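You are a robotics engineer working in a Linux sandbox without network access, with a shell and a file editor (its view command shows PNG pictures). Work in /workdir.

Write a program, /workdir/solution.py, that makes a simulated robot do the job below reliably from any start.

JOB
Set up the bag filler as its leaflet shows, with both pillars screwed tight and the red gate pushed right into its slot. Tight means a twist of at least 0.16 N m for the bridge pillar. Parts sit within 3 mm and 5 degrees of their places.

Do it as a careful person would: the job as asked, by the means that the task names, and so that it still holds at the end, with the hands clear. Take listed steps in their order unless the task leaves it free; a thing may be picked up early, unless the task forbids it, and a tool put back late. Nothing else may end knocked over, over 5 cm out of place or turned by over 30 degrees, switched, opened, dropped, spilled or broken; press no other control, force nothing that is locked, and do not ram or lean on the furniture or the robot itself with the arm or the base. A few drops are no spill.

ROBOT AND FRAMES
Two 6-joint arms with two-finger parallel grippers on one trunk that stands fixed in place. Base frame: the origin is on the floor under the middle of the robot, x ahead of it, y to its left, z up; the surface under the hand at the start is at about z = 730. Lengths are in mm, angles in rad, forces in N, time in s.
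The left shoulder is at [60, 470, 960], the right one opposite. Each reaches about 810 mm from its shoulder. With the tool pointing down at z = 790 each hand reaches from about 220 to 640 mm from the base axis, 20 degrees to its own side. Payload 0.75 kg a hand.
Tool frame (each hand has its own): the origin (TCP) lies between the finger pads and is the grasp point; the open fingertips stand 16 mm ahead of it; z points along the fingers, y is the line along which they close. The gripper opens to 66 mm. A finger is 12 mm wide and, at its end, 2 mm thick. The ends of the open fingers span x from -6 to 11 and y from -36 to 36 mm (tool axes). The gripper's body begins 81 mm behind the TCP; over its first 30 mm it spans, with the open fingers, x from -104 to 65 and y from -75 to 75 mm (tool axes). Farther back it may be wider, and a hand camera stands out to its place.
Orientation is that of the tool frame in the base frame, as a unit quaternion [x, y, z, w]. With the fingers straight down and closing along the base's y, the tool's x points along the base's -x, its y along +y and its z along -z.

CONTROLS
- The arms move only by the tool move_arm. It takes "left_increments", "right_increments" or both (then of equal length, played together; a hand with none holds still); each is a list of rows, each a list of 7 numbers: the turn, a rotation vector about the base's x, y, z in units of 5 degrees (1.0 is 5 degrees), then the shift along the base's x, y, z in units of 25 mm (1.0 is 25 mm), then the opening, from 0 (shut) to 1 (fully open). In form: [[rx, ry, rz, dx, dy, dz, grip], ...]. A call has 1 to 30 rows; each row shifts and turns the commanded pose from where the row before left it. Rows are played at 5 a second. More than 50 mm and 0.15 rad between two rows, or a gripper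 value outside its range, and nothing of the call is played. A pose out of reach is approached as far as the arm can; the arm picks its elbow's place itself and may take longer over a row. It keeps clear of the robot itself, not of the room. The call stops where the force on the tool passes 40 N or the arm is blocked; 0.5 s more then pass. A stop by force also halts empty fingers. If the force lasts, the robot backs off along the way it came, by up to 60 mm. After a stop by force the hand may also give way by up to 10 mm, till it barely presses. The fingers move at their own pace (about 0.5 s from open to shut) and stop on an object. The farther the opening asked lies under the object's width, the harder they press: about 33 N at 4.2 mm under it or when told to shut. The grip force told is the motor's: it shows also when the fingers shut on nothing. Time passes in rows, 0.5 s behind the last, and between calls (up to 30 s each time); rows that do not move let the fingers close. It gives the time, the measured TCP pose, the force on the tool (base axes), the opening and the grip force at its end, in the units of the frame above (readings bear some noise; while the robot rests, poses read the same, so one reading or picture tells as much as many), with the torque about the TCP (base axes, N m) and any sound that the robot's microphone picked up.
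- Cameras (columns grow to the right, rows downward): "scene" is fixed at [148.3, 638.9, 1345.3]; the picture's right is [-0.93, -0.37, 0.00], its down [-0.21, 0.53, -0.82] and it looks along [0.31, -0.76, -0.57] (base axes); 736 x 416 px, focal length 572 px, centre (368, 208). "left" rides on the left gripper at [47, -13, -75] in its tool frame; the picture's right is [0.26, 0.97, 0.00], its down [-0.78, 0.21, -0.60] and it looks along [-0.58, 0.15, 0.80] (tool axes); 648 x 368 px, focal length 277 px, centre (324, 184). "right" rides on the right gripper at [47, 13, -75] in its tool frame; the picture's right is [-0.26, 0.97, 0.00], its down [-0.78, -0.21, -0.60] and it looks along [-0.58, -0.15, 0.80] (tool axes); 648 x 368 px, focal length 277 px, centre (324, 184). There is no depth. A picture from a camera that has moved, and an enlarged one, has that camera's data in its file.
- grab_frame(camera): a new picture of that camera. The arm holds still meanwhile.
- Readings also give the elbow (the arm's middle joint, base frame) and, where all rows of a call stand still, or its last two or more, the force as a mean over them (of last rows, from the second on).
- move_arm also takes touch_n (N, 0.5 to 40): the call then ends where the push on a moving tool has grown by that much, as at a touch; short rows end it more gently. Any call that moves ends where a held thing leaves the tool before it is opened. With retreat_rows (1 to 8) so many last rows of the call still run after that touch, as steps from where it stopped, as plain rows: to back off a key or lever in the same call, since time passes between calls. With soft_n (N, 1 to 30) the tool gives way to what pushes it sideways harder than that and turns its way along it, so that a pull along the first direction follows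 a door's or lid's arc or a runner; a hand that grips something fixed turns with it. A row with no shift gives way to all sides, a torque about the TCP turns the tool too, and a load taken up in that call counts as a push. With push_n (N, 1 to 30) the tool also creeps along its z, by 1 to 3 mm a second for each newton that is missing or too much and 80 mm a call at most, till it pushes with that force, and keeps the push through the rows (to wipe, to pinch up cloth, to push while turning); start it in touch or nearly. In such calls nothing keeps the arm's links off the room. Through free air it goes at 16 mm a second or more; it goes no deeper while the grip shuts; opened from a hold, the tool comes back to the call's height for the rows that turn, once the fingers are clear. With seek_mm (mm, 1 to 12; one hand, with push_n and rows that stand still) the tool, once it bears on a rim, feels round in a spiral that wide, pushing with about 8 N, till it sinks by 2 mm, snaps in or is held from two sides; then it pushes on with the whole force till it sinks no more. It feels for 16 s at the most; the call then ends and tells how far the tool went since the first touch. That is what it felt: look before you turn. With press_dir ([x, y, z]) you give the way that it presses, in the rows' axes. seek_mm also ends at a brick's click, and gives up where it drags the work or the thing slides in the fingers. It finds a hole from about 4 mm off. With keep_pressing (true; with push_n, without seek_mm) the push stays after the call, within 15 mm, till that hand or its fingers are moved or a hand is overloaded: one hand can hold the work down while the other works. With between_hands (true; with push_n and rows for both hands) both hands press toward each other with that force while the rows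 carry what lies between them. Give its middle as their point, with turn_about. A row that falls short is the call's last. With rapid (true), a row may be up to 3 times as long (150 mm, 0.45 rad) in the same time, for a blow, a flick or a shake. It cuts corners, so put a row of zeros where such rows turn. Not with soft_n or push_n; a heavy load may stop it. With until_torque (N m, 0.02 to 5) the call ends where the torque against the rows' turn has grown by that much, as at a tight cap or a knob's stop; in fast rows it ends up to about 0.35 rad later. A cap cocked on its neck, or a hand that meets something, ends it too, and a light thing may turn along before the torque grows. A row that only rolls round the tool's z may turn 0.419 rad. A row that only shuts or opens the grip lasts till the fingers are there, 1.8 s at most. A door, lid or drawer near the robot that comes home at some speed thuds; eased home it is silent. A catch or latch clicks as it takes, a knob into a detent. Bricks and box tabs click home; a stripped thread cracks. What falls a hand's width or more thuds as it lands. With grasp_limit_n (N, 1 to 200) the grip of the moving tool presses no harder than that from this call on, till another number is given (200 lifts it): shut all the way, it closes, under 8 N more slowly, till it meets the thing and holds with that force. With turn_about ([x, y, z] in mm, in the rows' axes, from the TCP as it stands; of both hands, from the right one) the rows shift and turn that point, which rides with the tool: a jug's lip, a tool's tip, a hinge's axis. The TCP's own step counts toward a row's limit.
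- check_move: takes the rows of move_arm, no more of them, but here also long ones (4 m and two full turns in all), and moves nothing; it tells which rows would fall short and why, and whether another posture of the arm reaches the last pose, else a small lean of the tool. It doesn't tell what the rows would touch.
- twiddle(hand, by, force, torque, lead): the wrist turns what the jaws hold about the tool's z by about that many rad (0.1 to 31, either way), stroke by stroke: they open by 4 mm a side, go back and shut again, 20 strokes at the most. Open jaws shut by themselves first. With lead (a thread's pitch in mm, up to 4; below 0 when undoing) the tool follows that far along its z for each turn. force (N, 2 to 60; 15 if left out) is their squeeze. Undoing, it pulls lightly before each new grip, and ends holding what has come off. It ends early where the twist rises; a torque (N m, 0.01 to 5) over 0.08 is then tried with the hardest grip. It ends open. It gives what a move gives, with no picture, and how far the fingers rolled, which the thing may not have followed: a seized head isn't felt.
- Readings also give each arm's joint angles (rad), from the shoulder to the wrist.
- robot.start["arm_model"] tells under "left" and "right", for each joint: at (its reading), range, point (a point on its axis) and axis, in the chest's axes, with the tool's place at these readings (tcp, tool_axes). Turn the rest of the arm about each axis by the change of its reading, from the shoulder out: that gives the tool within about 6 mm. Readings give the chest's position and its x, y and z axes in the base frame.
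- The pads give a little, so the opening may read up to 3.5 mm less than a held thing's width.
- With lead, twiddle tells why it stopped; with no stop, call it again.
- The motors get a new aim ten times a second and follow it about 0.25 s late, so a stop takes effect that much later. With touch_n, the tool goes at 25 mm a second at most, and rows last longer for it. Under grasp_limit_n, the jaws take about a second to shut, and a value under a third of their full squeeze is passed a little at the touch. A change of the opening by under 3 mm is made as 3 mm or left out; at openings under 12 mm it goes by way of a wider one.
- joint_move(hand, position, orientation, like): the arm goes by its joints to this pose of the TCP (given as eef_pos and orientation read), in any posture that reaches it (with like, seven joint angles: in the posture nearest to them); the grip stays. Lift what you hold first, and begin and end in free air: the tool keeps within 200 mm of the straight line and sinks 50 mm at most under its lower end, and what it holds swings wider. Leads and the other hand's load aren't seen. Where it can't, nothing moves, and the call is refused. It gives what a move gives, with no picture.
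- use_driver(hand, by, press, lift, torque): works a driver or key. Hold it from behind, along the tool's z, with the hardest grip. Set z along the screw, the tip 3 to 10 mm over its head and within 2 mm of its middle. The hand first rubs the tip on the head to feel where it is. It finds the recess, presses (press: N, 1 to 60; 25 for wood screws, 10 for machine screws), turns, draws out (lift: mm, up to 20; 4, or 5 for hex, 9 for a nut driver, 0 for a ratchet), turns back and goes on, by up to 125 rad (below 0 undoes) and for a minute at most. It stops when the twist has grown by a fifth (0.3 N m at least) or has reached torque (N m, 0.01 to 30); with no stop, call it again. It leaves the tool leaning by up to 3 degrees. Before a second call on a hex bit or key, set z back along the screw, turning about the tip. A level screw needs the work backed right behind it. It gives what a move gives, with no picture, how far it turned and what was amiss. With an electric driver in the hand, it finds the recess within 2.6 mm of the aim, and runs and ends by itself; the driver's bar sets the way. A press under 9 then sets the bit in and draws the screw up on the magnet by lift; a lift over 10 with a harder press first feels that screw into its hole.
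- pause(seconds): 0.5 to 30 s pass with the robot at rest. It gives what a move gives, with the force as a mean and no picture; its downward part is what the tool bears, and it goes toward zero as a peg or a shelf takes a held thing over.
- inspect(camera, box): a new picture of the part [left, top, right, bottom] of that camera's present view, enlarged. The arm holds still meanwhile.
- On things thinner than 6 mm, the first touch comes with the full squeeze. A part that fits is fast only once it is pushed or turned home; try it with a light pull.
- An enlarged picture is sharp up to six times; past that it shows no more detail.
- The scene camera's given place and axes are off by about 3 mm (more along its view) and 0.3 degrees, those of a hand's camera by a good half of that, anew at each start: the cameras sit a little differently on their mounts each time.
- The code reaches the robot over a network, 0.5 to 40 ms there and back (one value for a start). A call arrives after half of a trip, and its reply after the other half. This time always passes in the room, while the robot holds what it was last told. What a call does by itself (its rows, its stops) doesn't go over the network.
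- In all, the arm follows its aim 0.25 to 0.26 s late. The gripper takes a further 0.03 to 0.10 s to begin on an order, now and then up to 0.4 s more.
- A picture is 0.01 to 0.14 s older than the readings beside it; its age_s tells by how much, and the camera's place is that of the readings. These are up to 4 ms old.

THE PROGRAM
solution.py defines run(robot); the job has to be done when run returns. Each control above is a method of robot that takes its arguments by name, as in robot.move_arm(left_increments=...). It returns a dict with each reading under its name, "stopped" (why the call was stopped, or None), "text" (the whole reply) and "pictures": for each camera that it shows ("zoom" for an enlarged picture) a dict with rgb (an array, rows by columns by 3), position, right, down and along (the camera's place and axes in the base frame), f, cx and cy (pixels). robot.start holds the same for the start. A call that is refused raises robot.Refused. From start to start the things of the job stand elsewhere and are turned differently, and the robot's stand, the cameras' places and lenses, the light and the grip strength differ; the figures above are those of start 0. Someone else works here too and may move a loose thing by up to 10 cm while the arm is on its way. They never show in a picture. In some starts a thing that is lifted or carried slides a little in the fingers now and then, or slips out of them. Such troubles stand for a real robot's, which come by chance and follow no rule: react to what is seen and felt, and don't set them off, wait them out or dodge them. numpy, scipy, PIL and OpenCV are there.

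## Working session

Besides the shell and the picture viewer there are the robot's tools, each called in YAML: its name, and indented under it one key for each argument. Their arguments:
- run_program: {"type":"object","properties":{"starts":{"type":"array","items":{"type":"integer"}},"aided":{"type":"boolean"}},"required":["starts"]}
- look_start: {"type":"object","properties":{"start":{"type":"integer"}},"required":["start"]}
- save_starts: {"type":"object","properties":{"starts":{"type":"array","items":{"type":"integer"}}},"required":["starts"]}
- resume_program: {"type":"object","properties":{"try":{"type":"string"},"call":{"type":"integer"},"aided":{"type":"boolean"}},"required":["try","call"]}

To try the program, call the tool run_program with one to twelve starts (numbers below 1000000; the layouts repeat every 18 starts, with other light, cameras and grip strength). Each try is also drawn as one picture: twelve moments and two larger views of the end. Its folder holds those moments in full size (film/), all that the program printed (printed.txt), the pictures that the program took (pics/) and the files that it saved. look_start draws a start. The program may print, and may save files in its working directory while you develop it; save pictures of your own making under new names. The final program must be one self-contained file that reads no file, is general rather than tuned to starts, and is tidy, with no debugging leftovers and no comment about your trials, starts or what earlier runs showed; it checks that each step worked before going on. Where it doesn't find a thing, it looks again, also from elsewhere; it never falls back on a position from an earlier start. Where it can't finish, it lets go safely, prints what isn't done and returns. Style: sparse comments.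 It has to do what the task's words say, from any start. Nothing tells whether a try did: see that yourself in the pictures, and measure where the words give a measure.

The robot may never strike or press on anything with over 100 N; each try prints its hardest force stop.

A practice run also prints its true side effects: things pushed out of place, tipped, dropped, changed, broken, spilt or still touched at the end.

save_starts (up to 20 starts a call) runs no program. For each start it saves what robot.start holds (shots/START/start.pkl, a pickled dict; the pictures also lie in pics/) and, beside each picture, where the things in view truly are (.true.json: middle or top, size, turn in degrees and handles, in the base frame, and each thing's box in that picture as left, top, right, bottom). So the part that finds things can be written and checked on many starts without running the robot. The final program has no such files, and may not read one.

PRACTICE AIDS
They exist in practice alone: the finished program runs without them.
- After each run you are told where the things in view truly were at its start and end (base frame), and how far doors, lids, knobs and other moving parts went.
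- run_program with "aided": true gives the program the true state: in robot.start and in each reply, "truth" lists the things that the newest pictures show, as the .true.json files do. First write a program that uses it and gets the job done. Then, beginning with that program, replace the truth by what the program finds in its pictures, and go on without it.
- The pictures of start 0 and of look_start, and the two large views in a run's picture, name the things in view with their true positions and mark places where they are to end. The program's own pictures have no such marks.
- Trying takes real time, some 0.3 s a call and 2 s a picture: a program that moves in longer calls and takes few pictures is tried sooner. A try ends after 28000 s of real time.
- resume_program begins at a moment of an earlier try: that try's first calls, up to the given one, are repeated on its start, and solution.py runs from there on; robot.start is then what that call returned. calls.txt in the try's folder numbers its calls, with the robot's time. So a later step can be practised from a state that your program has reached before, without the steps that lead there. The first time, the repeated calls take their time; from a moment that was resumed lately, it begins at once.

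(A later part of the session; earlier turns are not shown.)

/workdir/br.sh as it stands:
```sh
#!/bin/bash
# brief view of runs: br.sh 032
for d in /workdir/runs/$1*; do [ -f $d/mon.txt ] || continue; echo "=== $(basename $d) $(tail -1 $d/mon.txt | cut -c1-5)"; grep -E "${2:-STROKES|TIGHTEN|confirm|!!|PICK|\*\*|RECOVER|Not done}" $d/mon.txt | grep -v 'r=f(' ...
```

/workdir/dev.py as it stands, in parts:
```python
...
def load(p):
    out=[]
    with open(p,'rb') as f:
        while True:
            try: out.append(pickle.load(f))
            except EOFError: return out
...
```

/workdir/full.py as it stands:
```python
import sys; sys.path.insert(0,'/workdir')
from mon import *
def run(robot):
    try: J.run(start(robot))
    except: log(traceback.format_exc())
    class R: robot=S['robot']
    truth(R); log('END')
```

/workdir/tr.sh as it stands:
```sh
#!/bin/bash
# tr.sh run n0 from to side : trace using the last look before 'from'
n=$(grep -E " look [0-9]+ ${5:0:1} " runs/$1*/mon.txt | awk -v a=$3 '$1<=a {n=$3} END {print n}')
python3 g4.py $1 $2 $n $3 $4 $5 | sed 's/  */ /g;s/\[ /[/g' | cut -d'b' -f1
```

```bash
cd /workdir; ./br.sh 046 '!!|\*\* stop|PUSHED|Not done' 170; grep -h TIGHTEN runs/046*/mon.txt | awk '{printf "%s ",$3}'; echo; awk '$1>=540' runs/046_start14/mon.txt | grep -E 'PICK|NOSE|!!|lower|PUSHED|confirm|RECOVER|gate \[' | sed 's/  */ /g' | cut -c1-170 | head -70
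```

```text
=== 046_start10  880 
 793 PUSHED 19 depth 40.43
=== 046_start11  696 
 608 PUSHED 19 depth 39.93
=== 046_start12  574 
 485 PUSHED 20 depth 40.84
=== 046_start13  648 
 405 !! watch Trouble the bridge is no longer where it was
 562 PUSHED 21 depth 39.40
=== 046_start14 1145 
 615 !! enter_slot Trouble the gate does not go into its slot
 731 PUSHED 37 depth 23.84
 735 !! confirm Trouble the gate does not sit at its place
 744 !! watch Trouble the gate is no longer where it was
 809 !! survey Trouble not found: gate
 875 !! survey Trouble not found: gate
 942 !! survey Trouble not found: gate
1008 !! survey Trouble not found: gate
1074 !! survey Trouble not found: gate
1140 !! survey Trouble not found: gate
1140 !! attempt Trouble not found: gate
=== 046_start15  802 
 583 !! watch Trouble the gate is no longer where it was
 715 PUSHED 20 depth 39.37
=== 046_start16  606 
 526 PUSHED 21 depth 39.92
=== 046_start17  706 
 567 PUSHED 21 depth 39.07
 582 !! grasp Trouble the fingers missed the hopper
 653 !! look Trouble the hopper has left the hand
=== 046_start18  723 
 52 !! lift Trouble the pillar slid in the fingers
 623 PUSHED 21 depth 39.82
=== 046_start19  750 
 647 PUSHED 19 depth 39.68
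 700 !! watch Trouble the cover is no longer where it was
=== 046_start3  546 
 452 PUSHED 21 depth 39.13
=== 046_start8  742 
 418 !! watch Trouble the cup is no longer where it was
 657 PUSHED 19 depth 39.63
0.08 0.29 0.05 0.27 0.24 0.26 0.06 0.21 0.27 0.29 0.29 0.29 0.28 0.33 0.30 0.30 0.29 0.05 0.29 0.29 0.29 0.11 0.29 0.28 0.11 0.29 0.30 0.08 0.30 0.24 0.28 0.28 0.28 0.07 0.29 0.32 
 553 lower 13 to -6 reached -0.43 off [ 0.38 1.27 -0. 0.12 -0.04 0.05] F [-6.1 -4.5 5.5]
 558 confirm bridge [ 0.34 0.84 0.5 0.01 -0.04 -0.03] bridge 0.92/167 bridge 0.92/167 bridge 0.92/167
 559 PICK gate 1 left t36 w24 az0>0 to [492. 8. 836.] cost 7.4
 565 watch gate [408.8 234.97 751.27] moved [ 0.12 -0.09 0.19 -0. 0. -0.18] gate 0.76/60
 568 watch gate [409.33 235.04 750.72] moved [ 0.53 0.07 -0.56 0. 0. -0.02] gate 0.74/92
 570 watch gate [409.27 235.07 750.89] moved [-0.06 0.04 0.17 -0. 0. -0.01] gate 0.72/98
 576 NOSE [-46.1 228.5 -57. 0.7 1. -0.1] true [-45.3 230.6 -56.6 1. 1. ]
 581 NOSE [-19. 5.3 27.7 0.5 8.6 7.7] true [-17.6 6.5 28. 8. 9. ]
 584 NOSE [-10.1 4.5 13.7 0.6 8.6 8. ] true [-9.6 5.5 14. 8. 9. ]
 591 lower 7 to 1.20 reached 0.91 off [-0.59 -0.34 -0.13 0.14 -0.09 0.23] F [-4.5 10. 0.2]
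 615 NOSE [ 3.7 -0.9 -0.4 1. -6. 0.4] true [ 6.2 -1. -8.4 7. 0. ]
 615 !! enter_slot Trouble the gate does not go into its slot
 615 RECOVER False
 616 TRUTH cup [511, 0] y4 t0 z755 | bridge [506, 1] y0 t5 z819 | gate [459, 0] y0 t7 z834 | hopper [541, -190] y0 t0 z747 | cover [424, -192] y160 t0 z739 | pillar [511,
 621 NOSE [-9.1 -2.1 34. 0.6 -5.6 0.3] true [-11.6 -2. 26.2 6. 0. ]
 626 NOSE [-58.3 86.7 -68.2 -0.4 0.7 0.2] true [-57.3 88. -68.6 1. 0. ]
 629 lower 2 to 8 reached 7.19 off [-0.27 0.41 -0.06 0.09 -0.12 -0.06] F [ 1. -0.9 3.7]
 631 NOSE [-58.6 87.8 -96.4 0.1 -0.1 -0.1] true [-57.3 88. -97.6 1. 0. ]
 636 lower 5 to -6 reached 1.86 off [ 0.93 -1.04 -0.41 -0.51 -0.74 -0.08] F [-3.5 4.2 12.8]
 638 NOSE [ -56.2 84.9 -101.5 -0.5 -1.1 -0.1] true [ -56.5 86. -103.3 2. 0. ]
 642 watch gate [398.22 93.66 738.92] moved [ 2.42 -1.35 -0.08 0. 0. -0.51] gate 0.88/109
 642 PICK gate 1 left t30 w24 az0>0 to [491. 9. 836.] cost 6.3
 644 watch gate [398.66 93.75 738.61] moved [ 0.44 0.09 -0.31 0. 0. -0.12] gate 0.79/65
 648 watch gate [398.34 93.61 738.88] moved [-0.32 -0.13 0.26 0. 0. 0.11] gate 0.79/100
 650 watch gate [398.45 93.54 738.79] moved [ 0.1 -0.07 -0.09 0. 0. 0.01] gate 0.77/109
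 654 NOSE [-57.9 87.5 -69.1 0.6 0.9 -0.5] true [-56.3 88. -69.6 1. 0. ]
 659 NOSE [-20.4 4.8 29.1 0.4 8.2 7.8] true [-19.5 4.9 28. 8. 8. ]
 662 NOSE [-8.6 4.8 12.6 0.3 8.7 7.8] true [-7.5 4.9 13. 8. 8. ]
 670 lower 7 to 1.20 reached 1.05 off [ 1.02 -1.49 0.3 -0.09 0.25 0.17] F [ 0.9 -2.1 3. ]
 694 NOSE [15.1 -1. 2. 0.4 1.2 0.5] true [18.7 0.6 3.4 1. 1. ]
 709 NOSE [31.4 -0.9 -6.2 -0.2 4.6 -0.4] true [31.7 0. 0.4 1. 0. ]
 717 NOSE [28.1 -1.1 -7.3 0.1 5.7 -0.4] true [31.5 0. 1.7 2. 0. ]
 724 NOSE [26.1 -1.2 -2.4 0. 6.5 -0.8] true [29.9 0.4 7. 0. -1. ]
 731 NOSE [ 23.8 -0. -15.2 -0.1 7.8 0.8] true [27. -0.6 -3.5 4. -1. ]
 731 PUSHED 37 depth 23.84
 735 !! confirm Trouble the gate does not sit at its place
 735 RECOVER False
 736 TRUTH cup [511, 0] y4 t0 z755 | bridge [507, 0] y0 t0 z821 | gate [480, 1] y-1 t2 z841 | hopper [541, -190] y0 t0 z747 | cover [424, -192] y160 t0 z739 | pillar [511
 738 PICK gate 1 left t30 w24 az0>-1 to [497. 7. 842.] cost 3.1
 741 watch gate [487.23 6.73 833.88] moved [ 1.6 -2.2 0.38 0. -0. -1.25] gate 0.60/36
 744 !! watch Trouble the gate is no longer where it was
 744 RECOVER True
 745 TRUTH cup [511, 0] y4 t0 z755 | bridge [507, 0] y0 t0 z821 | gate [480, 1] y-1 t2 z841 | hopper [541, -190] y0 t0 z747 | cover [424, -192] y160 t0 z739 | pillar [511
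 809 !! survey Trouble not found: gate
 809 RECOVER False
 810 TRUTH cup [511, 0] y4 t0 z755 | bridge [507, 0] y0 t0 z821 | gate [480, 1] y-1 t2 z841 | hopper [541, -190] y0 t0 z747 | cover [424, -192] y160 t0 z739 | pillar [511
 875 !! survey Trouble not found: gate
 875 RECOVER False
 876 TRUTH cup [511, 0] y4 t0 z755 | bridge [507, 0] y0 t0 z821 | gate [480, 1] y-1 t2 z841 | hopper [541, -190] y0 t0 z747 | cover [424, -192] y160 t0 z739 | pillar [511
 942 !! survey Trouble not found: gate
 942 RECOVER True
 943 TRUTH cup [511, 0] y4 t0 z755 | bridge [507, 0] y0 t0 z821 | gate [480, 1] y-1 t2 z841 | hopper [541, -190] y0 t0 z747 | cover [424, -192] y160 t0 z739 | pillar [511
1008 !! survey Trouble not found: gate
1008 RECOVER False
1009 TRUTH cup [511, 0] y4 t0 z755 | bridge [507, 0] y0 t0 z821 | gate [480, 1] y-1 t2 z841 | hopper [541, -190] y0 t0 z747 | cover [424, -192] y160 t0 z739 | pillar [511
1074 !! survey Trouble not found: gate
1074 RECOVER False
1075 TRUTH cup [511, 0] y4 t0 z755 | bridge [507, 0] y0 t0 z821 | gate [480, 1] y-1 t2 z841 | hopper [541, -190] y0 t0 z747 | cover [424, -192] y160 t0 z739 | pillar [511
1140 !! survey Trouble not found: gate
1140 !! attempt Trouble not found: gate
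1145 TRUTH cup [511, 0] y4 t0 z755 | bridge [507, 0] y0 t0 z821 | gate [480, 1] y-1 t2 z841 | hopper [541, -190] y0 t0 z747 | cover [424, -192] y160 t0 z739 | pillar [511
```

```bash
cd /workdir; ./tr.sh 046_start14 0 588 614 left; ./tr.sh 046_start14 0 672 693 left | tail -13;  ./tr.sh 046_start14 0 695 708 left; ./tr.sh 046_start14 0 710 716 left; awk '$1>=690 && $1<=735' runs/046_start14/mon.txt | grep -E 'look' | sed 's/  */ /g' | cut -c1-250
```

```text
588 true [-7.9 6.4 6.4] t 9 y 9 | pad [-4.5 -4.7 17. ] rpy [0.8 8.6 7.8] d [0.2 0.6 -2. ] 
589 true [-6.5 4.9 5. ] t 8 y 8 | pad [-3.4 -5.4 15.1] rpy [0.7 8.4 7.8] d [0.8 -0.9 -1.9] 
590 true [-5.6 5.5 4. ] t 8 y 9 | pad [-3.1 -5.6 14. ] rpy [0.3 8.4 7.8] d [0.3 0.2 -2. ] 
591 true [-6.6 5.5 1. ] t 8 y 9 | pad [-3.6 -4.9 11. ] rpy [0.6 8.6 7.9] d [0.2 0.4 -2. ] 
592 true [-5.8 3.8 0.4] t 9 y 8 | pad [-2.4 -5.4 11.1] rpy [0.4 8.6 7.7] d [1. -1.8 -1.4] 
593 true [-4.9 4.4 -0.6] t 9 y 9 | pad [-1.7 -6.4 10. ] rpy [0.3 8.7 7.8] d [1.4 0.4 -2.2] 
594 true [-4.8 2.8 -0.6] t 9 y 8 | pad [-0.9 -6.6 10.5] rpy [0.2 9. 7.8] d [1.3 1.8 -1.6] 
595 true [-4.8 2.8 -1.6] t 9 y 8 | pad [-0.9 -6.4 10. ] rpy [0.1 9.4 7.6] d [1.6 1.1 -1.8] 
596 true [-4.2 2.9 -1.4] t 7 y 8 | pad [-1.3 -6.3 7.8] rpy [0.3 10. 7.7] d [1.6 1. -1.5] 
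597 true [-3.2 2.9 -1.4] t 7 y 8 | pad [-0.9 -6.4 7.5] rpy [0.3 10. 7.6] d [1.6 1. -0.2] 
598 true [-3.2 2.9 -1.4] t 7 y 8 | pad [-0. -6.1 7.5] rpy [0.5 10.7 7.4] d [1.6 1. 0. ] 
599 true [-2.2 2.9 -1.4] t 7 y 8 | pad [0.4 -6. 7.5] rpy [0.5 10.7 7.3] d [1.6 1. -0. ] 
600 true [-1.2 2.9 -0.4] t 7 y 8 | pad [1.7 -5.9 8.2] rpy [0.3 11.2 7.1] d [1.8 0.6 0.5] 
601 true [-0.2 2.9 -0.4] t 7 y 8 | pad [2.4 -5.8 8.6] rpy [0.7 11.3 7. ] d [1.6 0.9 -0.6] 
602 true [1.1 1.9 -0.8] t 6 y 8 | pad [4.4 -6.4 7.1] rpy [0.4 11.9 7.3] d [0.6 -1.7 -1.1] 
603 true [1.4 2. -0.2] t 5 y 8 | pad [4.4 -7.5 5.5] rpy [0.6 12. 7.6] d [-1.2 -3. -0.2] 
604 true [2.5 1.6 0.5] t 4 y 9 | pad [5.2 -8.5 5.4] rpy [0.5 12. 7.7] d [-0.3 -2.4 0.1] 
605 true [3.5 0.6 0.5] t 4 y 9 | pad [5.9 -9.4 5.2] rpy [0.5 12.1 7.9] d [-1.2 -3. 0.5] 
606 true [3.5 0.6 0.5] t 4 y 9 | pad [6.2 -9.6 5.2] rpy [0.4 12.1 7.9] d [0.5 0. 0.5] 
607 true [4. 0.7 -1.3] t 2 y 9 | pad [6. -9.8 0.6] rpy [0.1 13.2 6.9] d [0.3 1.3 -2.6] 
608 true [4.2 -0.6 -1.3] t 2 y 7 | pad [6.5 -7.7 0.4] rpy [0.4 14.8 5.9] d [1.1 2.3 -1.9] 
609 true [6.3 -0.7 0.9] t -3 y 5 | pad [7.4 -5.3 -1.9] rpy [0.7 16.6 4.1] d [1.6 2.5 -1.9] 
610 true [7.6 0.6 0.6] t -4 y 4 | pad [8.1 -3.4 -3.3] rpy [1. 17.9 2.6] d [1.7 2.4 -1.6] 
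611 true [7.8 -0.7 0.3] t -5 y 2 | pad [9.1 -1.2 -4.5] rpy [1. 19.1 1.8] d [1.7 2.3 -1.4] 
612 true [9. -1. 0.9] t -6 y 0 | pad [10. 0.8 -5.4] rpy [0.6 20.8 0.6] d [2.4 2.7 -1.4] 
613 true [9.1 -1. 0.6] t -7 y 0 | pad [10. 0.8 -5.8] rpy [0.3 20.6 0.6] d [-7.8 -7.8 12.2] 
680 true [1.4 2.4 -0.2] t 5 y 7 | pad [3.7 -4.6 6.4] rpy [0.5 12.4 6.7] d [2. -0. 2.] 
681 true [2.4 2.4 -0.2] t 5 y 7 | pad [4.3 -5.1 6.7] rpy [0.5 12.5 7.1] d [-1. -2.8 0.3] 
682 true [2.4 3. -0.2] t 5 y 8 | pad [4.4 -6.2 6.7] rpy [0.4 12.5 7.5] d [-1.2 -3. -0. ] 
683 true [2.6 2. 0.5] t 4 y 8 | pad [5. -7.5 5.6] rpy [0.5 12.5 7.8] d [0.6 -1.9 -0.2] 
684 true [3.5 0.6 0.5] t 4 y 9 | pad [5.9 -9.4 5.4] rpy [0.6 12.6 8.2] d [0.5 -1.6 0.4] 
685 true [3.5 0.6 0.5] t 4 y 9 | pad [6. -9.7 5.3] rpy [0.6 12.6 8.2] d [0.4 0. 0.3] 
686 true [4.6 0. 0.5] t 4 y 8 | pad [7.1 -9. 5.9] rpy [0.3 13.7 7.2] d [0.3 0.9 -1.6] 
687 true [5.7 -0.6 0.5] t 4 y 7 | pad [8.4 -7.7 5.3] rpy [0.4 14.7 5.8] d [1.6 1.6 -1.2] 
688 true [10.3 0.8 -0.3] t 2 y 6 | pad [11.8 -5.2 2.8] rpy [-0.1 16. 4.2] d [2. 1.8 -1.1] 
689 true [12.6 0.6 0.4] t 1 y 4 | pad [14. -2.6 2.3] rpy [0.2 16.9 2.7] d [1.9 1.7 -0.7] 
690 true [16.6 0.9 -0.6] t 1 y 3 | pad [17.8 -0.5 1.8] rpy [-0. 17.3 1.7] d [1.9 1.5 -0.6] 
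691 true [18.7 0.6 0.4] t 1 y 1 | pad [19.6 1.1 2.2] rpy [-0.2 18.2 0.7] d [2.6 1.9 -0.6] 
692 true [18.7 0.6 3.4] t 1 y 1 | pad [20. 1.6 6. ] rpy [-0.2 18.4 0.6] d [-2.7 -6.1 13.2] 
695 true [19.3 0.7 3.3] t -2 y 1 | pad [15.2 -2.1 1.2] rpy [0. 1.7 0.3] d [-0.2 3.4 -9.4] 
696 true [18.3 0.7 2.3] t -2 y 1 | pad [14.6 -1.2 0.9] rpy [0.1 2.4 -0.1] d [-0.4 2. -0.8] 
697 true [16.5 0. -0.3] t 2 y 0 | pad [14.1 -0.4 1.1] rpy [0.2 2.7 -0.4] d [0.1 0.9 -0.5] 
698 true [18.3 0. 3.3] t -2 y 0 | pad [14.2 -0.8 1.7] rpy [-0.2 3.5 -0.1] d [3.5 -0.6 2.7] 
699 true [19.5 0.7 3.9] t -3 y 1 | pad [16.4 -0.8 1.7] rpy [-0.4 3.5 0.1] d [2.4 0.9 -1. ] 
700 true [20.3 0. 3.3] t -2 y 0 | pad [17. -0.9 1.3] rpy [-0.4 3.6 -0. ] d [2.4 1. -1. ] 
701 true [23.3 0. 3.3] t -2 y 0 | pad [19.8 -0.1 1.3] rpy [-0.2 3.7 -0.3] d [2.4 1.1 -0.8] 
702 true [25.3 0. 2.3] t -2 y 0 | pad [22.3 0.3 0.6] rpy [-0.3 3.6 -0.3] d [2.4 0.8 -0.8] 
703 true [26.3 0. 2.3] t -2 y 0 | pad [23.2 0.3 0.6] rpy [-0.2 3.8 -0.3] d [2.3 0.8 -0.3] 
704 true [28.3 0. 2.3] t -2 y 0 | pad [25.3 0.3 0.7] rpy [-0.2 4. -0.2] d [2.3 0.8 -0.4] 
705 true [29.1 0. 1.6] t -1 y 0 | pad [26.4 0.4 0.1] rpy [-0.3 4.3 -0.5] d [2.3 0.9 -0.5] 
706 true [31.1 0. 1.6] t -1 y 0 | pad [28.1 0.7 0.1] rpy [-0.3 4.3 -0.5] d [2.3 0.9 -0.1] 
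707 true [32.3 0. 2.3] t -2 y 0 | pad [29.1 0.8 0.4] rpy [-0.3 4.4 -0.3] d [2.2 0.9 -0.1] 
708 true [32.1 0. 1.6] t -1 y 0 | pad [30.1 0.1 -0.5] rpy [-0.4 4.4 -0.2] d [-9.5 -11.3 14.3] 
710 true [31.1 1. 2.6] t -1 y 0 | pad [31.7 0.6 0.4] rpy [-0.1 5. -0.7] d [-0.3 1.5 -0.4] 
711 true [31.1 1. 5.6] t -1 y 0 | pad [31.2 0.2 3.6] rpy [0. 4.8 -0.4] d [0. -0.1 -0.8] 
712 true [31.5 0. 0.9] t -3 y 0 | pad [30.8 -0.4 -3.9] rpy [-0. 5. 0.] d [-1.5 0.7 -14.3] 
713 true [31.3 0. 1.3] t -2 y 0 | pad [31.1 -0.3 -3.1] rpy [-0.1 5.3 -0.1] d [3. -0.1 5.8] 
714 true [31.3 1. 1.3] t -2 y 0 | pad [32.4 -0.3 -2.7] rpy [0.1 5.7 -0.4] d [2.2 0.9 1.2] 
715 true [32.3 1. 1.3] t -2 y 0 | pad [33.1 -0.5 -2.6] rpy [0.1 5.7 -0.5] d [2.2 1. 1. ] 
716 true [32.3 0. 4.3] t -2 y 0 | pad [33.3 -0.6 -0.5] rpy [0. 5.7 -0.5] d [-4.2 -4.9 4.6] 
 694 look 112 l [441.2 6.7 870.8] surp [-0.12 -0. -0.15 0. 0.03 -0.02] base [ 3.64 0.21 -0.21] cam 0.51/403 SIDE1 gate 0.25/20 gate 0.75/63 gate 0.74/63 gate 0.11/13 gate 0.06/17 cam 1.00/96 base 0.64/132 hold [ 0.2 0.22 0.32 -0.14 -17.71 -0.05]
 709 look 113 l [455.5 7.4 866.8] surp [-0.42 0.16 -0.17 0.03 0.07 0.03] base [-3.6 -0.53 0.16] cam 0.98/92 base 0.69/161 hold [ 0.2 0.22 0.32 -0.14 -17.71 -0.05]
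 717 look 114 l [455.8 7.2 866.8] surp [-0.11 0.05 -0.08 -0.02 0.01 0.05] base [ 3.01 0.11 -0.06] cam 0.99/89 base 0.69/153 hold [ 0.2 0.22 0.32 -0.14 -17.71 -0.05]
 724 look 115 l [454.3 7.7 872.6] surp [-0.25 0.21 -0.39 0.05 0.07 -0. ] base [0. 0. 0.] cam 0.97/90 base 0.41/77 base 0.42/77 hold [ 0.2 0.22 0.32 -0.14 -17.71 -0.05]
 731 look 116 l [451.8 7.2 861.3] surp [-0.16 0.1 0.03 0.04 0.01 0. ] base [-0.96 -1.04 -1.06] cam 0.97/62 base 0.58/115 hold [ 0.2 0.22 0.32 -0.14 -17.71 -0.05]
 735 look 117 l [443.9 17.9 896.8] surp [ 0.68 -0.57 1.24 -0.16 0.05 -0.05] base [-0.48 0.04 0.04] cam 0.63/208 base 0.59/145
```

```bash
cd /workdir; awk '$1>=570 && $1<=706' runs/046_start17/mon.txt | grep -vE 'settle|others' | sed 's/  */ /g' | cut -c1-250 | sed 's/surp[^]]*]//'
```

```text
 571 look 92 r [412.2 -94.8 903. ]  base [-0.04 -0. -0.01] cam 0.89/234 base 0.89/222
 571 confirm gate [-0.72 0.5 0.28 -0.01 -0.27 -0.02] gate 0.97/76 gate 0.77/61 gate 0.85/66
 572 TRUTH gate [442, -98] y-1 t0 z842 | base [461, -98] y-1 t0 z739
 572 STATE 572
 572 PICK hopper 1 right t6 w3 az11>0 to [459. -97. 847.] cost 0.1
 575 look 93 r [ 484.9 -329.2 926. ]  base [-0.17 -0.01 -0.04] cam 0.93/82 base 0.84/41
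 575 watch hopper [ 488.74 -287.6 746.65] moved [0.96 0.43 0.08 0. 0. 0. ] hopper 0.99/103
 576 grip 20 19.70 0.10 shift [-0.08 0.28 0.15 0.13 -0.03 0.11]
 578 look 94 r [ 498. -327.2 862.3]  base [0. 0. 0.] cam 1.00/50 base 0.83/19
 578 watch hopper [ 488.7 -287.55 746.64] moved [-0.04 0.05 -0.01 0. 0. 0. ] hopper 0.97/98
 580 look 95 r [ 499.7 -327.7 818.1]  base [0. 0. 0.] cam 0.86/18 cam 0.86/18 base 0.00/0 base 0.00/0
 580 watch hopper [ 488.63 -287.53 746.93] moved [-0.07 0.02 0.29 -0. 0. 0. ] hopper 0.96/89
 582 grip 0 0.90 33.70 shift [-0.29 -0.03 -0.36 0.02 -0. 0.02]
 582 !! grasp Trouble the fingers missed the hopper
 582 RECOVER False
 583 TRUTH cup [461, -98] y-40 t0 z755 | bridge [456, -98] y-1 t0 z821 | gate [442, -98] y-1 t0 z842 | hopper [490, -289] y1 t0 z747 | cover [323, -297] y206 t0 z739 | pillar [461, -30] y-9 t0 z755 | pillar [460, -166] y-26 t0 z755 | base [461, -98] 
 585 grip 16.90 17.10 0.00 shift [-0.1 0.41 0. 0. -0. 0.01]
 586 SURVEY
 586 PICK hopper 1 right t6 w3 az12>0 to [459. -97. 847.] cost 0.1
 588 look 96 r [ 487.8 -330. 923.8]  base [-0.13 -0.03 -0.04] cam 0.91/71 base 0.79/31
 588 watch hopper [ 487.78 -287.82 746.77] moved [-0.85 -0.29 -0.17 0. 0. 0. ] hopper 0.97/104
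 589 grip 20 20.00 0.10 shift [-0.38 -0.06 0.92 -0.09 -0.13 0.24]
 591 look 97 r [ 495.8 -327. 864.4]  base [0. 0. 0.] cam 1.00/52 base 0.92/22
 591 watch hopper [ 487.85 -287.92 746.83] moved [ 0.07 -0.09 0.07 -0. 0. 0. ] hopper 0.98/101
 593 look 98 r [ 498.3 -327. 817.9]  base [0. 0. 0.] cam 0.83/19 cam 0.82/18 base 0.00/0 base 0.00/0
 593 watch hopper [ 487.9 -287.44 746.89] moved [ 0.05 0.48 0.06 -0. 0. 0. ] hopper 0.98/95
 597 grip 0 1.20 33.30 shift [ 0.47 -0.01 -0.41 0.11 -0.1 -0.09]
 599 look 99 r [ 497.3 -328.2 849.9]  base [0. 0. 0.] hopper 0.99/73 hopper 0.99/73 hopper 0.97/72 hopper 0.68/50 hopper 0.30/25 cam 0.90/26 base 0.00/0 base 0.00/0 hold [ 0.18 -0.38 0.54 0.02 -0.06 -0.08]
 599 PUT
 604 look 100 r [ 459.7 -135.4 952.6]  base [-0.05 -0.12 -0. ] hopper 0.97/72 hopper 0.97/72 hopper 0.97/72 hopper 0.72/54 hopper 0.14/12 cam 0.91/228 base 0.91/109 hold [ 0.19 -0.45 0.58 -0.06 0.05 -0.08]
 609 lower 4 to 20 reached 17.10 off [-0.31 -0.76 -0.3 0.43 -0.06 -0.18] F [8.4 6.9 1.5]
 610 look 101 r [ 459.2 -137.4 932.8]  base [-0.03 -0.07 -0.01] hopper 0.99/73 hopper 0.99/73 hopper 0.97/72 hopper 0.75/56 hopper 0.24/21 cam 0.90/249 base 0.87/121 hold [ 0.17 -0.47 0.47 0.03 0.03 -0.09]
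 613 lower 3 to -6 reached 14.74 off [ 0.64 0.43 -0.35 0.51 -0.53 -0. ] F [5.1 4. 2.2]
 614 look 102 r [ 460.1 -136.4 930.1]  base [ 0.01 -0.16 0.03] hopper 0.97/72 hopper 0.97/72 hopper 0.97/72 hopper 0.39/30 hopper 0.18/16 cam 0.91/257 base 0.85/116 hold [ 0.17 -0.47 0.5 0.01 0.05 -0.08]
 626 lower 6 to 20 reached 20.33 off [ 0.44 0.44 -0.21 0.3 -0.62 0.14] F [5.9 4. 0.8]
 627 look 103 r [ 459.9 -136.7 935.9]  base [0.11 0.22 0.04] hopper 0.97/72 hopper 0.97/72 hopper 0.95/70 hopper 0.72/54 hopper 0.21/19 cam 0.91/246 base 0.90/120 hold [ 0.17 -0.46 0.48 0.04 0.01 -0.09]
 636 lower 9 to -6 reached 6.51 off [-0.64 0.06 -0.54 0.77 -0.96 -0.13] F [1.5 1.4 2.7]
 637 look 104 r [ 459. -136.8 921.8]  base [ 0.04 0.03 -0. ] hopper 0.99/73 hopper 0.99/73 hopper 1.00/73 hopper 0.23/19 hopper 0.15/13 cam 0.86/252 base 0.86/124 hold [ 0.17 -0.48 0.44 0.05 -0. -0.09]
 642 lower 3 to 20 reached 16.65 off [-0.02 -0.51 -0.01 0.01 0.18 -0.19] F [2.1 1.7 3. ]
 643 look 105 r [ 460.4 -137.3 932.4]  base [-0.15 -0.05 -0.04] hopper 0.97/72 hopper 0.97/72 hopper 0.97/72 hopper 0.72/55 hopper 0.24/20 cam 0.89/241 base 0.84/113 hold [ 0.18 -0.46 0.46 0.06 -0.04 -0.09]
 652 lower 9 to -6 reached 0.07 off [ 0.58 0.47 -0.17 0.24 0.06 -0.03] F [-2.9 -2.5 10.3]
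 653 !! look Trouble the hopper has left the hand
 653 RECOVER False
 654 TRUTH cup [461, -98] y-40 t0 z755 | bridge [456, -98] y-1 t0 z821 | gate [442, -98] y-1 t0 z842 | hopper [461, -98] y-11 t1 z847 | cover [323, -297] y206 t0 z739 | pillar [462, -30] y-9 t0 z755 | pillar [460, -166] y-26 t0 z755 | base [461, -98]
 656 grip 16.90 17.10 0.00 shift [-0.21 -0.07 0.02 0.09 -0.1 0.11]
 657 SURVEY
 660 look 106 r [ 454.7 -109.8 990.6]  base [0. 0. 0.] cam 0.67/354 base 0.41/133 base 0.41/134
 662 look 107 r [337.2 -96.9 990.4]  base [ 0.04 -0.04 -0.01] cam 0.79/236 base 0.59/85
 665 look 108 l [423.8 78.9 986.9]  base [ 0.08 -0.1 0.02] cam 0.80/278 base 0.72/181
 665 spot hopper (array([459.03, -95.76, 847.01]), -1) hopper 0.30/62 hopper 0.95/249 hopper 0.32/66 hopper 0.47/42 hopper 0.55/86 hopper 0.30/65
 665 STATE 665
 665 PICK cover 1 right t12 w23 az60>47 to [459. -97. 910.] cost 1.7
 668 look 109 r [ 307.2 -317.3 878.8]  base [0.04 0.05 0.01] cam 0.85/269 base 0.80/178
 668 watch cover [ 320.13 -295.41 739.18] moved [ 0.53 0. -0.07 0. 0. 0. ] cover 0.87/117
 669 grip 44 44.10 0.10 shift [ 0.13 0.22 -0.52 -0.08 -0.31 0.07]
 671 look 110 r [ 318.8 -296.6 815.1]  base [-0.02 0.01 -0.01] cam 0.79/298 base 0.70/179
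 671 watch cover [ 320.14 -295.43 739.21] moved [ 0. -0.02 0.03 0. 0. 0. ] cover 0.76/108
 674 look 111 r [ 319.9 -294.4 769.5]  base [-0.05 0.04 0. ] cam 0.80/191 base 0.71/117
 674 watch cover [ 319.98 -295.63 738.95] moved [-0.16 -0.21 -0.26 0. 0. -0. ] cover 0.65/110
 676 grip 0 21.80 33.30 shift [-0.08 -0.04 -0.27 0.06 0.07 -0.14]
 678 look 112 r [ 320.8 -294.7 804.9]  base [-0.01 0.02 -0. ] cover 0.66/67 cover 0.66/67 cover 0.66/67 cover 0.66/67 cover 0.02/2 cam 0.85/197 base 0.77/129 hold [-0.18 0.06 0.16 -0.02 0.05 0. ]
 678 PUT
 684 look 113 r [458.8 -95.8 975.6]  base [0. 0. 0.] cover 0.72/73 cover 0.72/72 cover 0.73/73 cover 0.73/73 cover 0.04/5 cam 0.96/96 base 0.92/24 hold [-0.74 0.05 -2.45 -0.02 -4.54 0. ]
 687 lower 2 to 15 reached 14.96 off [-0.24 -0.49 -0. -0.11 -0.07 -0.03] F [1.7 1.3 4. ]
 688 look 114 r [459.2 -96.6 952.3]  base [0. 0. 0.] cover 0.70/69 cover 0.71/70 cover 0.70/69 cover 0.70/69 cover 0.23/15 cam 0.98/99 base 0.96/22 hold [-0.67 0.01 -2.51 -0.03 -4.73 0.01]
 697 lower 9 to -6 reached -0.17 off [ 1.18 1.82 0.01 0.58 -0.58 0.07] F [ 4. 3.2 14.4]
 698 look 115 r [460.5 -94.3 937.1]  base [ 0.23 -0.03 0.05] cover 0.69/68 cover 0.68/67 cover 0.69/68 cover 0.26/10 cover 0.33/4 cam 0.95/120 base 0.93/43 hold [-0.68 0.02 -2.51 -0.05 -3.77 0.01]
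 698 RELEASE
 700 grip 44 44.40 0.50 shift [ 0.19 0.23 0.2 0.17 -0.21 -0.12]
 702 look 116 r [459.7 -94.3 973.9]  base [-0.06 -0. -0.01] cam 0.91/96 base 0.82/32
 702 confirm cover [ 0.44 1.98 -0.27 0.05 -0.08 0. ] cover 0.76/108 cover 0.76/109 cover 0.76/108
 703 TRUTH cover [461, -96] y194 t0 z910 | base [461, -98] y-1 t0 z739
 703 STATE 703
 705 STATE 705
 706 TRUTH cup [461, -98] y-40 t0 z755 | bridge [456, -98] y-1 t0 z821 | gate [442, -98] y-1 t0 z842 | hopper [461, -97] y-12 t0 z847 | cover [461, -96] y194 t0 z910 | pillar [462, -30] y-9 t0 z755 | pillar [460, -166] y-26 t0 z755 | board [401, -99]
 706 END
```

```bash
cd /workdir; for p in cup hopper; do echo $p; for f in runs/04[246]*/mon.txt; do awk -v p=$p '/PICK/ {cur=$3; w=$7} $2=="grip" && $3=="0" && cur==p && w!="w51" {printf "%s/%s ",$4,$5}' $f; done; echo; done; for p in cover gate bridge; do echo $p; for f in runs/04[46]*/mon.txt; do awk -v p=$p '/PICK/ {cur=$3; w=$7} $2=="grip" && $3=="0" && cur==p {printf "%s ",$4}' $f; done; echo; done; python3 - <<'E'
import sys,glob; sys.path.insert(0,'/workdir')
from dev import *
# empty shut readings from early experiment logs
for f in sorted(glob.glob('/workdir/runs/0[0-3]*/log.pkl'))[:40]:
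    try: L=load(f)
    except Exception as e: continue
    w=[r[s+'_grip_width'] for n,k,r in L if isinstance(r,dict) for s in('left','right') if s+'_grip_width' in r and r[s+'_grip_width']<.8]
    if w: print(f[14:25],len(w),min(w),max(w),np.mean(w))
E
```

```text
cup
2.90/32.60 2.80/32.80 3.60/33.00 2.70/31.60 3.20/32.80 2.50/33.40 4.00/24.00 4.50/30.00 3.60/33.10 2.70/32.40 2.70/33.00 4.80/33.10 3.40/26.00 2.70/30.10 2.70/23.70 3.80/33.50 2.70/32.70 2.70/27.40 2.60/32.50 2.60/32.60 3.20/32.40 2.50/33.20 3.20/32.70 
hopper
3.10/32.40 2.20/32.50 4.70/23.90 2.30/29.80 2.20/32.70 2.10/31.70 1.10/33.00 2.50/33.00 2.30/25.90 1.30/30.20 2.30/23.70 2.10/33.30 2.20/26.70 0.90/33.70 1.20/33.30 1.50/33.10 2.60/32.90 1.90/33.00 2.90/33.20 
cover
21.80 22.00 22.00 21.80 21.80 21.70 21.60 22.10 22.10 22.00 22.10 21.90 22.00 21.80 21.80 22.10 22.00 21.80 
gate
22.80 22.80 22.80 22.90 22.90 23.00 23.00 23.00 22.90 22.80 22.80 22.80 23.00 22.80 22.80 22.70 23.00 22.90 22.90 23.00 23.10 23.10 22.80 22.80 22.80 22.80 22.80 23.00 23.00 22.90 22.90 22.90 22.90 22.70 22.70 22.90 22.90 22.90 
bridge
45.60 45.60 45.70 45.60 45.60 45.40 45.40 45.40 45.60 45.50 45.50 45.60 45.60 45.60 45.40 45.60 45.60 45.50 45.50 45.40 45.60 45.50 
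006_start17 8 0.0 0.0 0.0
006_start3/ 8 0.0 0.0 0.0
006_start7/ 8 0.0 0.0 0.0
011_start3/ 13 0.0 0.0 0.0
011_start4/ 13 0.0 0.0 0.0
011_start6/ 13 0.0 0.0 0.0
011_start7/ 13 0.0 0.0 0.0
```

```bash
cd /workdir && wc -l vis.py arm.py plan.py job.py mon.py full.py && cat arm.py
```

```text
  477 vis.py
  261 arm.py
  191 plan.py
  666 job.py
  153 mon.py
    7 full.py
 1755 total
from vis import *
from scipy.linalg import block_diag

DOWN = np.diag([-1.0, 1.0, -1.0])
FULL_OPEN, EMPTY, REACH = 66.0, .9, 592.0
RIPPLE = np.repeat([.25, .0012], 3)


def aim(azimuth, tilt, roll=0.0):
    """Fingers leaning out from straight down toward an azimuth; the camera rides on the low side."""
    return rot(EZ * azimuth) @ rot(-EY * tilt) @ DOWN @ rot(EZ * roll)


def between(A, B, mm=20.0, rad=.1, about=(0, 0, 0)):
    """Poses from A (left out) to B, along which the given point of the tool goes straight."""
    A, B = A @ pose(about), B @ pose(about)
    d = gap(B, A)
    n = int(max(np.linalg.norm(d[:3]) / mm, np.linalg.norm(d[3:]) / rad)) + 1
    return [nudge(A, d * (k + 1) / n) @ pose(-np.asarray(about, float)) for k in range(n)]


class Trouble(Exception):
    pass


class Arm:
    """One arm, steered by the pose its hand truly has, which its own camera teaches it."""

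    def __init__(self, robot, side):
        self.robot, self.side = robot, side
        self.sign = 1 if side == "left" else -1
        start, model = robot.start, robot.start["arm_model"][side]
        points = np.array(model["point"])
        self.shoulder = points[1] + start["chest position"]
        self.upper, self.fore = np.linalg.norm(points[3] - points[1]), np.linalg.norm(points[5] - points[3])
        self.hand = np.linalg.norm(model["tcp"] - points[5])
        self.crook = np.arcsin(np.hypot(*(points[3] - points[1])[:2]) / self.upper) * np.sign(
            (points[3] - points[1])[:2] @ (points[5] - points[1])[:2]) - model["at"][1]
        self.mirror = np.array([-self.sign, 1, 1, -self.sign, 1, -self.sign])
        self.limits = np.array(model["range"])[[0, 1, 3, 4, 5, 6]]
        self.read(start)
        self.lens = Picture(start["pictures"][side])
        self.mount = inv(self.told) @ self.lens.told
        self.calibrated = False
        self.bias, self.way, self.going, self.calls = np.zeros(6), np.zeros(6), np.zeros(6), 0
        self.order = self.forward(self.q + self.friction(self.q)[0])
        self.grip = min(self.width / FULL_OPEN, 1.0)
        self.sights, self.trend, self.ripples, self.epoch = [], None, None, 0
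        self.offset = np.zeros(6)
        self.held = self.hold = self.gripped = None

    def chain(self, q):
        R0 = rot(EZ * q[0])
        R1 = R0 @ rot(EY * (q[1] + q[2]))
        R2 = R1 @ rot(EZ * q[3])
        R = R2 @ rot(EY * q[4]) @ rot(EZ * q[5])
        elbow = self.shoulder + R0 @ rot(EY * (q[1] + self.crook))[:, 2] * self.upper
        wrist = elbow + R1[:, 2] * self.fore
        axes = np.array([EZ, R0[:, 1], R0[:, 1], R1[:, 2], R2[:, 1], R[:, 2]])
        return pose(wrist + R[:, 2] * self.hand, R), axes, np.array([self.shoulder] * 2 + [elbow] + [wrist] * 3)

    def forward(self, q):
        return self.chain(q)[0]

    def jacobian(self, q):
        T, axes, points = self.chain(q)
        return np.vstack([np.cross(axes, T[:3, 3] - points).T, axes.T])

    def joints(self, T, reach=605.0):
        """Joint angles with the elbow up and the wrist bent down, or None."""
        w = T[:3, 3] - T[:3, 2] * self.hand - self.shoulder
        d = np.linalg.norm(w)
        if not 200 < d < reach:
            return None
        d = min(d, self.upper + self.fore - .05)
        lift = np.arctan2(np.hypot(*w[:2]), w[2]) - np.arccos((self.upper ** 2 + d * d - self.fore ** 2) / (2 * self.upper * d))
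        bend = np.pi - np.arccos((self.upper ** 2 + self.fore ** 2 - d * d) / (2 * self.upper * self.fore))
        waist = np.arctan2(w[1], w[0])
        M = (rot(EZ * waist) @ rot(EY * (lift + bend))).T @ T[:3, :3]
        return np.array([waist, lift - self.crook, bend + self.crook,
                         np.arctan2(M[1, 2], M[0, 2]), np.arccos(np.clip(M[2, 2], -1, 1)), np.arctan2(M[2, 1], -M[2, 0])])

    def friction(self, q):
        """By how much each joint hangs behind its order, and the dead band around that."""
        out = self.upper * np.sin(q[1] + self.crook) + self.fore * np.sin(q[1] + q[2])
        return np.array([0, -.041 * out, -7, 0, 0, 0]) / 1e3, np.array([1.8, .029 * out, 6.5, 2.8, 2.8, 2.5]) / 1e3

    def read(self, reply):
        self.told = pose(reply[self.side + "_eef_pos"], Rotation.from_quat(reply[self.side + "_orientation"]).as_matrix())
        q = self.joints(self.told)
        self.q = np.array(reply[self.side + "_joint angles"])[[0, 1, 3, 4, 5, 6]] * self.mirror if q is None else q
        self.width, self.squeeze = reply[self.side + "_grip_width"], reply[self.side + "_gripper_force"]
        self.force, self.moment = np.array(reply[self.side + "_force"]), np.array(reply[self.side + "_moment"])

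    def traits(self, q):
        T, J = self.forward(q), self.jacobian(q)
        own = np.kron(np.eye(2), T[:3, :3])
        swivel = np.r_[np.cross(EZ, T[:3, 3] - EX * 450), EZ]
        return np.c_[J * .02, own * [1, 1, 1, .03, .03, .03], np.diag([6, 6, 3, .003, .003, .003]), swivel * .015,
                     (J * J[2] / 500)[:, 1:5] * .01]

    def nearness(self, q, epoch):
        qs, epochs = (np.array([s[k] for s in self.sights]) for k in ("q", "epoch"))
        return np.exp(-(((qs - q) / [.3, .3, .4, .6, .6, 1]) ** 2).sum(1) / 2) * (1 + 2 * (epochs == epoch))

    def learn(self, true, information):
        """Takes in the pose that the hand was seen to have."""
        noise = np.linalg.inv(information + np.diag([1e-3] * 3 + [10.0] * 3)) + np.diag([.12] * 3 + [.0006] * 3) ** 2
        sight = dict(q=self.q, epoch=self.epoch, traits=self.traits(self.q), error=gap(true, self.told), noise=noise)
        self.sights = self.sights[:4] + self.sights[4:][-55:] + [sight]
        F = np.vstack([s["traits"] for s in self.sights])
        K = F @ F.T + np.kron([self.nearness(s["q"], s["epoch"]) for s in self.sights], np.diag(RIPPLE ** 2))
        weights = np.linalg.solve(K + block_diag(*(s["noise"] for s in self.sights)), np.concatenate([s["error"] for s in self.sights]))
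        self.trend, self.ripples = F.T @ weights, weights.reshape(-1, 6) * RIPPLE ** 2
        self.offset = np.mean([s["error"] for s in self.sights], axis=0)

    def error(self, q):
        """How far the hand truly is from where these joint angles put it."""
        return self.traits(q) @ self.trend + self.nearness(q, self.epoch) @ self.ripples if self.sights else np.zeros(6)

    @property
    def pose(self):
        return nudge(self.told, self.error(self.q))

    @property
    def slipped(self):
        return self.held is not None and self.width < max(self.gripped - 3, EMPTY)

    def joints_for(self, T):
        q = self.joints(T, 604) if self.joints(T, 604) is not None else self.q
        for _ in range(2):
            q = self.joints(nudge(T, -self.error(q)), 604)
            if q is None:
                raise Trouble("a pose is out of the %s arm's reach" % self.side)
        return q

    def play(self, orders, grips=None, **options):
        """Sends the arm through these ordered poses."""
        grips = [self.grip] * len(orders) if grips is None else grips
        rows, last = [], self.order
        for T, grip in zip(orders, grips):
            for step in between(last, T, 48, .145):
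                d = gap(step, last)
                rows.append((step, [*(d[3:] / np.radians(5)), *(d[:3] / 25), grip]))
                last = step
        for k in range(0, len(rows), 30):
            part = rows[k:k + 30]
            reply = self.robot.move_arm(**{self.side + "_increments": [[float(v) for v in r[1]] for r in part]}, **options)
            self.read(reply)
            self.calls, self.going = self.calls + 1, np.zeros(6)
            self.order, self.grip = part[-1][0], part[-1][1][6]
            if reply["stopped"]:
                self.order, self.way = self.told, np.zeros(6)
                break
        return reply

    def order_for(self, q, way):
        hang, band = self.friction(q)
        return self.forward(q + hang + self.bias + way * band)

    def trace(self, qs, start=None):
        """Orders that lead each joint along its angles, with the dead band taken up ahead of it."""
        last = self.q if start is None else start
        orders = []
        for q in qs:
            way = np.clip(self.way + (q - last) / .001, -1, 1)
            if not orders and np.abs(way - self.way)[1:3].max() > .7:
                orders.append(self.order_for(last, way * .8))
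            orders.append(self.order_for(q, way))
            self.way, last = way, q
        return orders

    def follow(self, path, free=True, **options):
        return self.run([self.joints_for(T) for T in path], free, **options)

    def run(self, qs, free=True, **options):
        before = self.q
        reply = self.play(self.trace(qs), **options)
        if free and not reply["stopped"]:
            moved = (np.abs(self.q - before) > .003) & (np.abs(self.way) > .9)
            self.bias += np.where(moved, .5 * np.clip(qs[-1] - self.q, -.02, .02), 0)
        return reply

    def miss(self, T, point):
        return gap(T @ pose(point), self.pose @ pose(point))

    def jacobian_at(self, point):
        J = self.jacobian(self.q)
        J[:3] += np.cross(J[3:].T, self.told[:3, :3] @ point).T
        return J

    def trim(self, miss, point):
        """A joint step that takes up a small miss of a point of the tool and leaves the sticky elbow alone."""
        scale = np.array([1, 1, 1, 50, 50, 70])
        A = self.jacobian_at(point) * scale[:, None]
        return np.linalg.solve(A.T @ A + np.diag([350, 400, 1e5, 40, 40, 20]) ** 2, A.T @ (miss * scale))

    def step(self, dq, learn=True):
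        """Orders the joints on by dq, and takes up the dead band of those that are not yet under way."""
        hang, band = self.friction(self.q)
        before, ordered = self.q, self.joints(self.order, 700)
        way = np.sign(dq) * (np.abs(dq) > [.0008, .002, .002, .0008, .0008, .0008])
        slack = np.clip((self.q + hang + self.bias + way * band * .8 - ordered) * way, 0, 2 * band) * (way != self.going)
        reply = self.play([self.forward(ordered + dq + way * slack)])
        if not reply["stopped"]:
            self.way = np.where(way, way, self.way)
            self.going = np.sign(self.q - before) * (np.abs(self.q - before) > .001)
            moved = learn & ((self.q - before) * way > .003)
            self.bias += np.where(moved, .3 * (self.joints(self.order, 700) - self.q - hang - self.bias - way * band), 0)
        return reply

    def lead(self, A, B, frame, point, steer, may_rise=False):
        """A step from A to B, outward, that takes up the given shares of the miss in a frame's x, y, z, roll and yaw.
        The shoulder and the elbow jerk when they turn round, so they keep their way."""
        axes, free = np.kron(np.eye(2), frame[:3, :3].T)[[0, 1, 2, 3, 5]], [0, 1, 3, 4, 5]
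        J, miss = axes @ self.jacobian_at(point), axes @ self.miss(A, point)
        dq = self.joints_for(B) - self.joints_for(A)
        bend = max(dq[2], 0)
        dq[free] += np.linalg.solve(J[:, free], miss * steer + J[:, 2] * bend)
        dq[2] -= bend
        dq[1] = dq[1] if may_rise and miss[2] > 1.5 else max(dq[1], 0)
        return self.step(dq, learn=False)

    def settle(self, T, point, mm=.6, rad=.014, tall=3.0, tries=9):
        """Small corrections till a point of the tool is over its place; gives the miss."""
        for k in range(tries + 1):
            miss = self.miss(T, point)
            rough = abs(miss[2]) > tall or np.linalg.norm(miss[3:]) > rad or np.hypot(*miss[:2]) > 3
            if k == tries or not (rough or np.hypot(*miss[:2]) > mm):
                return miss
            self.step(.8 * (self.joints_for(T) - self.q if rough else self.trim(miss * [1, 1, 0, 1, 1, 1], point)))

    def relax(self):
        """Takes the strain out of the joints without moving them."""
        self.way = np.zeros(6)
        self.play([self.order_for(self.q, self.way)])

    def go(self, T, mm=20.0, rad=.1):
        return self.follow(between(self.pose, T, mm, rad))

    def set_grip(self, width, **options):
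        self.epoch += 1
        return self.play([self.order], [float(np.clip(width / FULL_OPEN, 0, 1))], **options)

    def sync(self):
        """Makes the robot's ordered pose known again. In free air only."""
        quat = Rotation.from_matrix(self.order[:3, :3]).as_quat()
        like = np.insert(self.q * self.mirror, 2, 0)
        self.read(self.robot.joint_move(hand=self.side, position=self.order[:3, 3].tolist(), orientation=quat.tolist(), like=like.tolist()))
        self.bias, self.calls = np.zeros(6), 0

    def picture(self, box=None):
        data = (self.robot.grab_frame(camera=self.side)["pictures"][self.side] if box is None
                else self.robot.inspect(camera=self.side, box=box)["pictures"]["zoom"])
        pic = Picture(data)
        if not self.calibrated:
            mount = fit_mount(pic, self.mount, self.width)
            if mount is not None:
                self.mount, self.calibrated = mount, True
        mask_fingers(pic, self.mount, self.width)
        return pic
```

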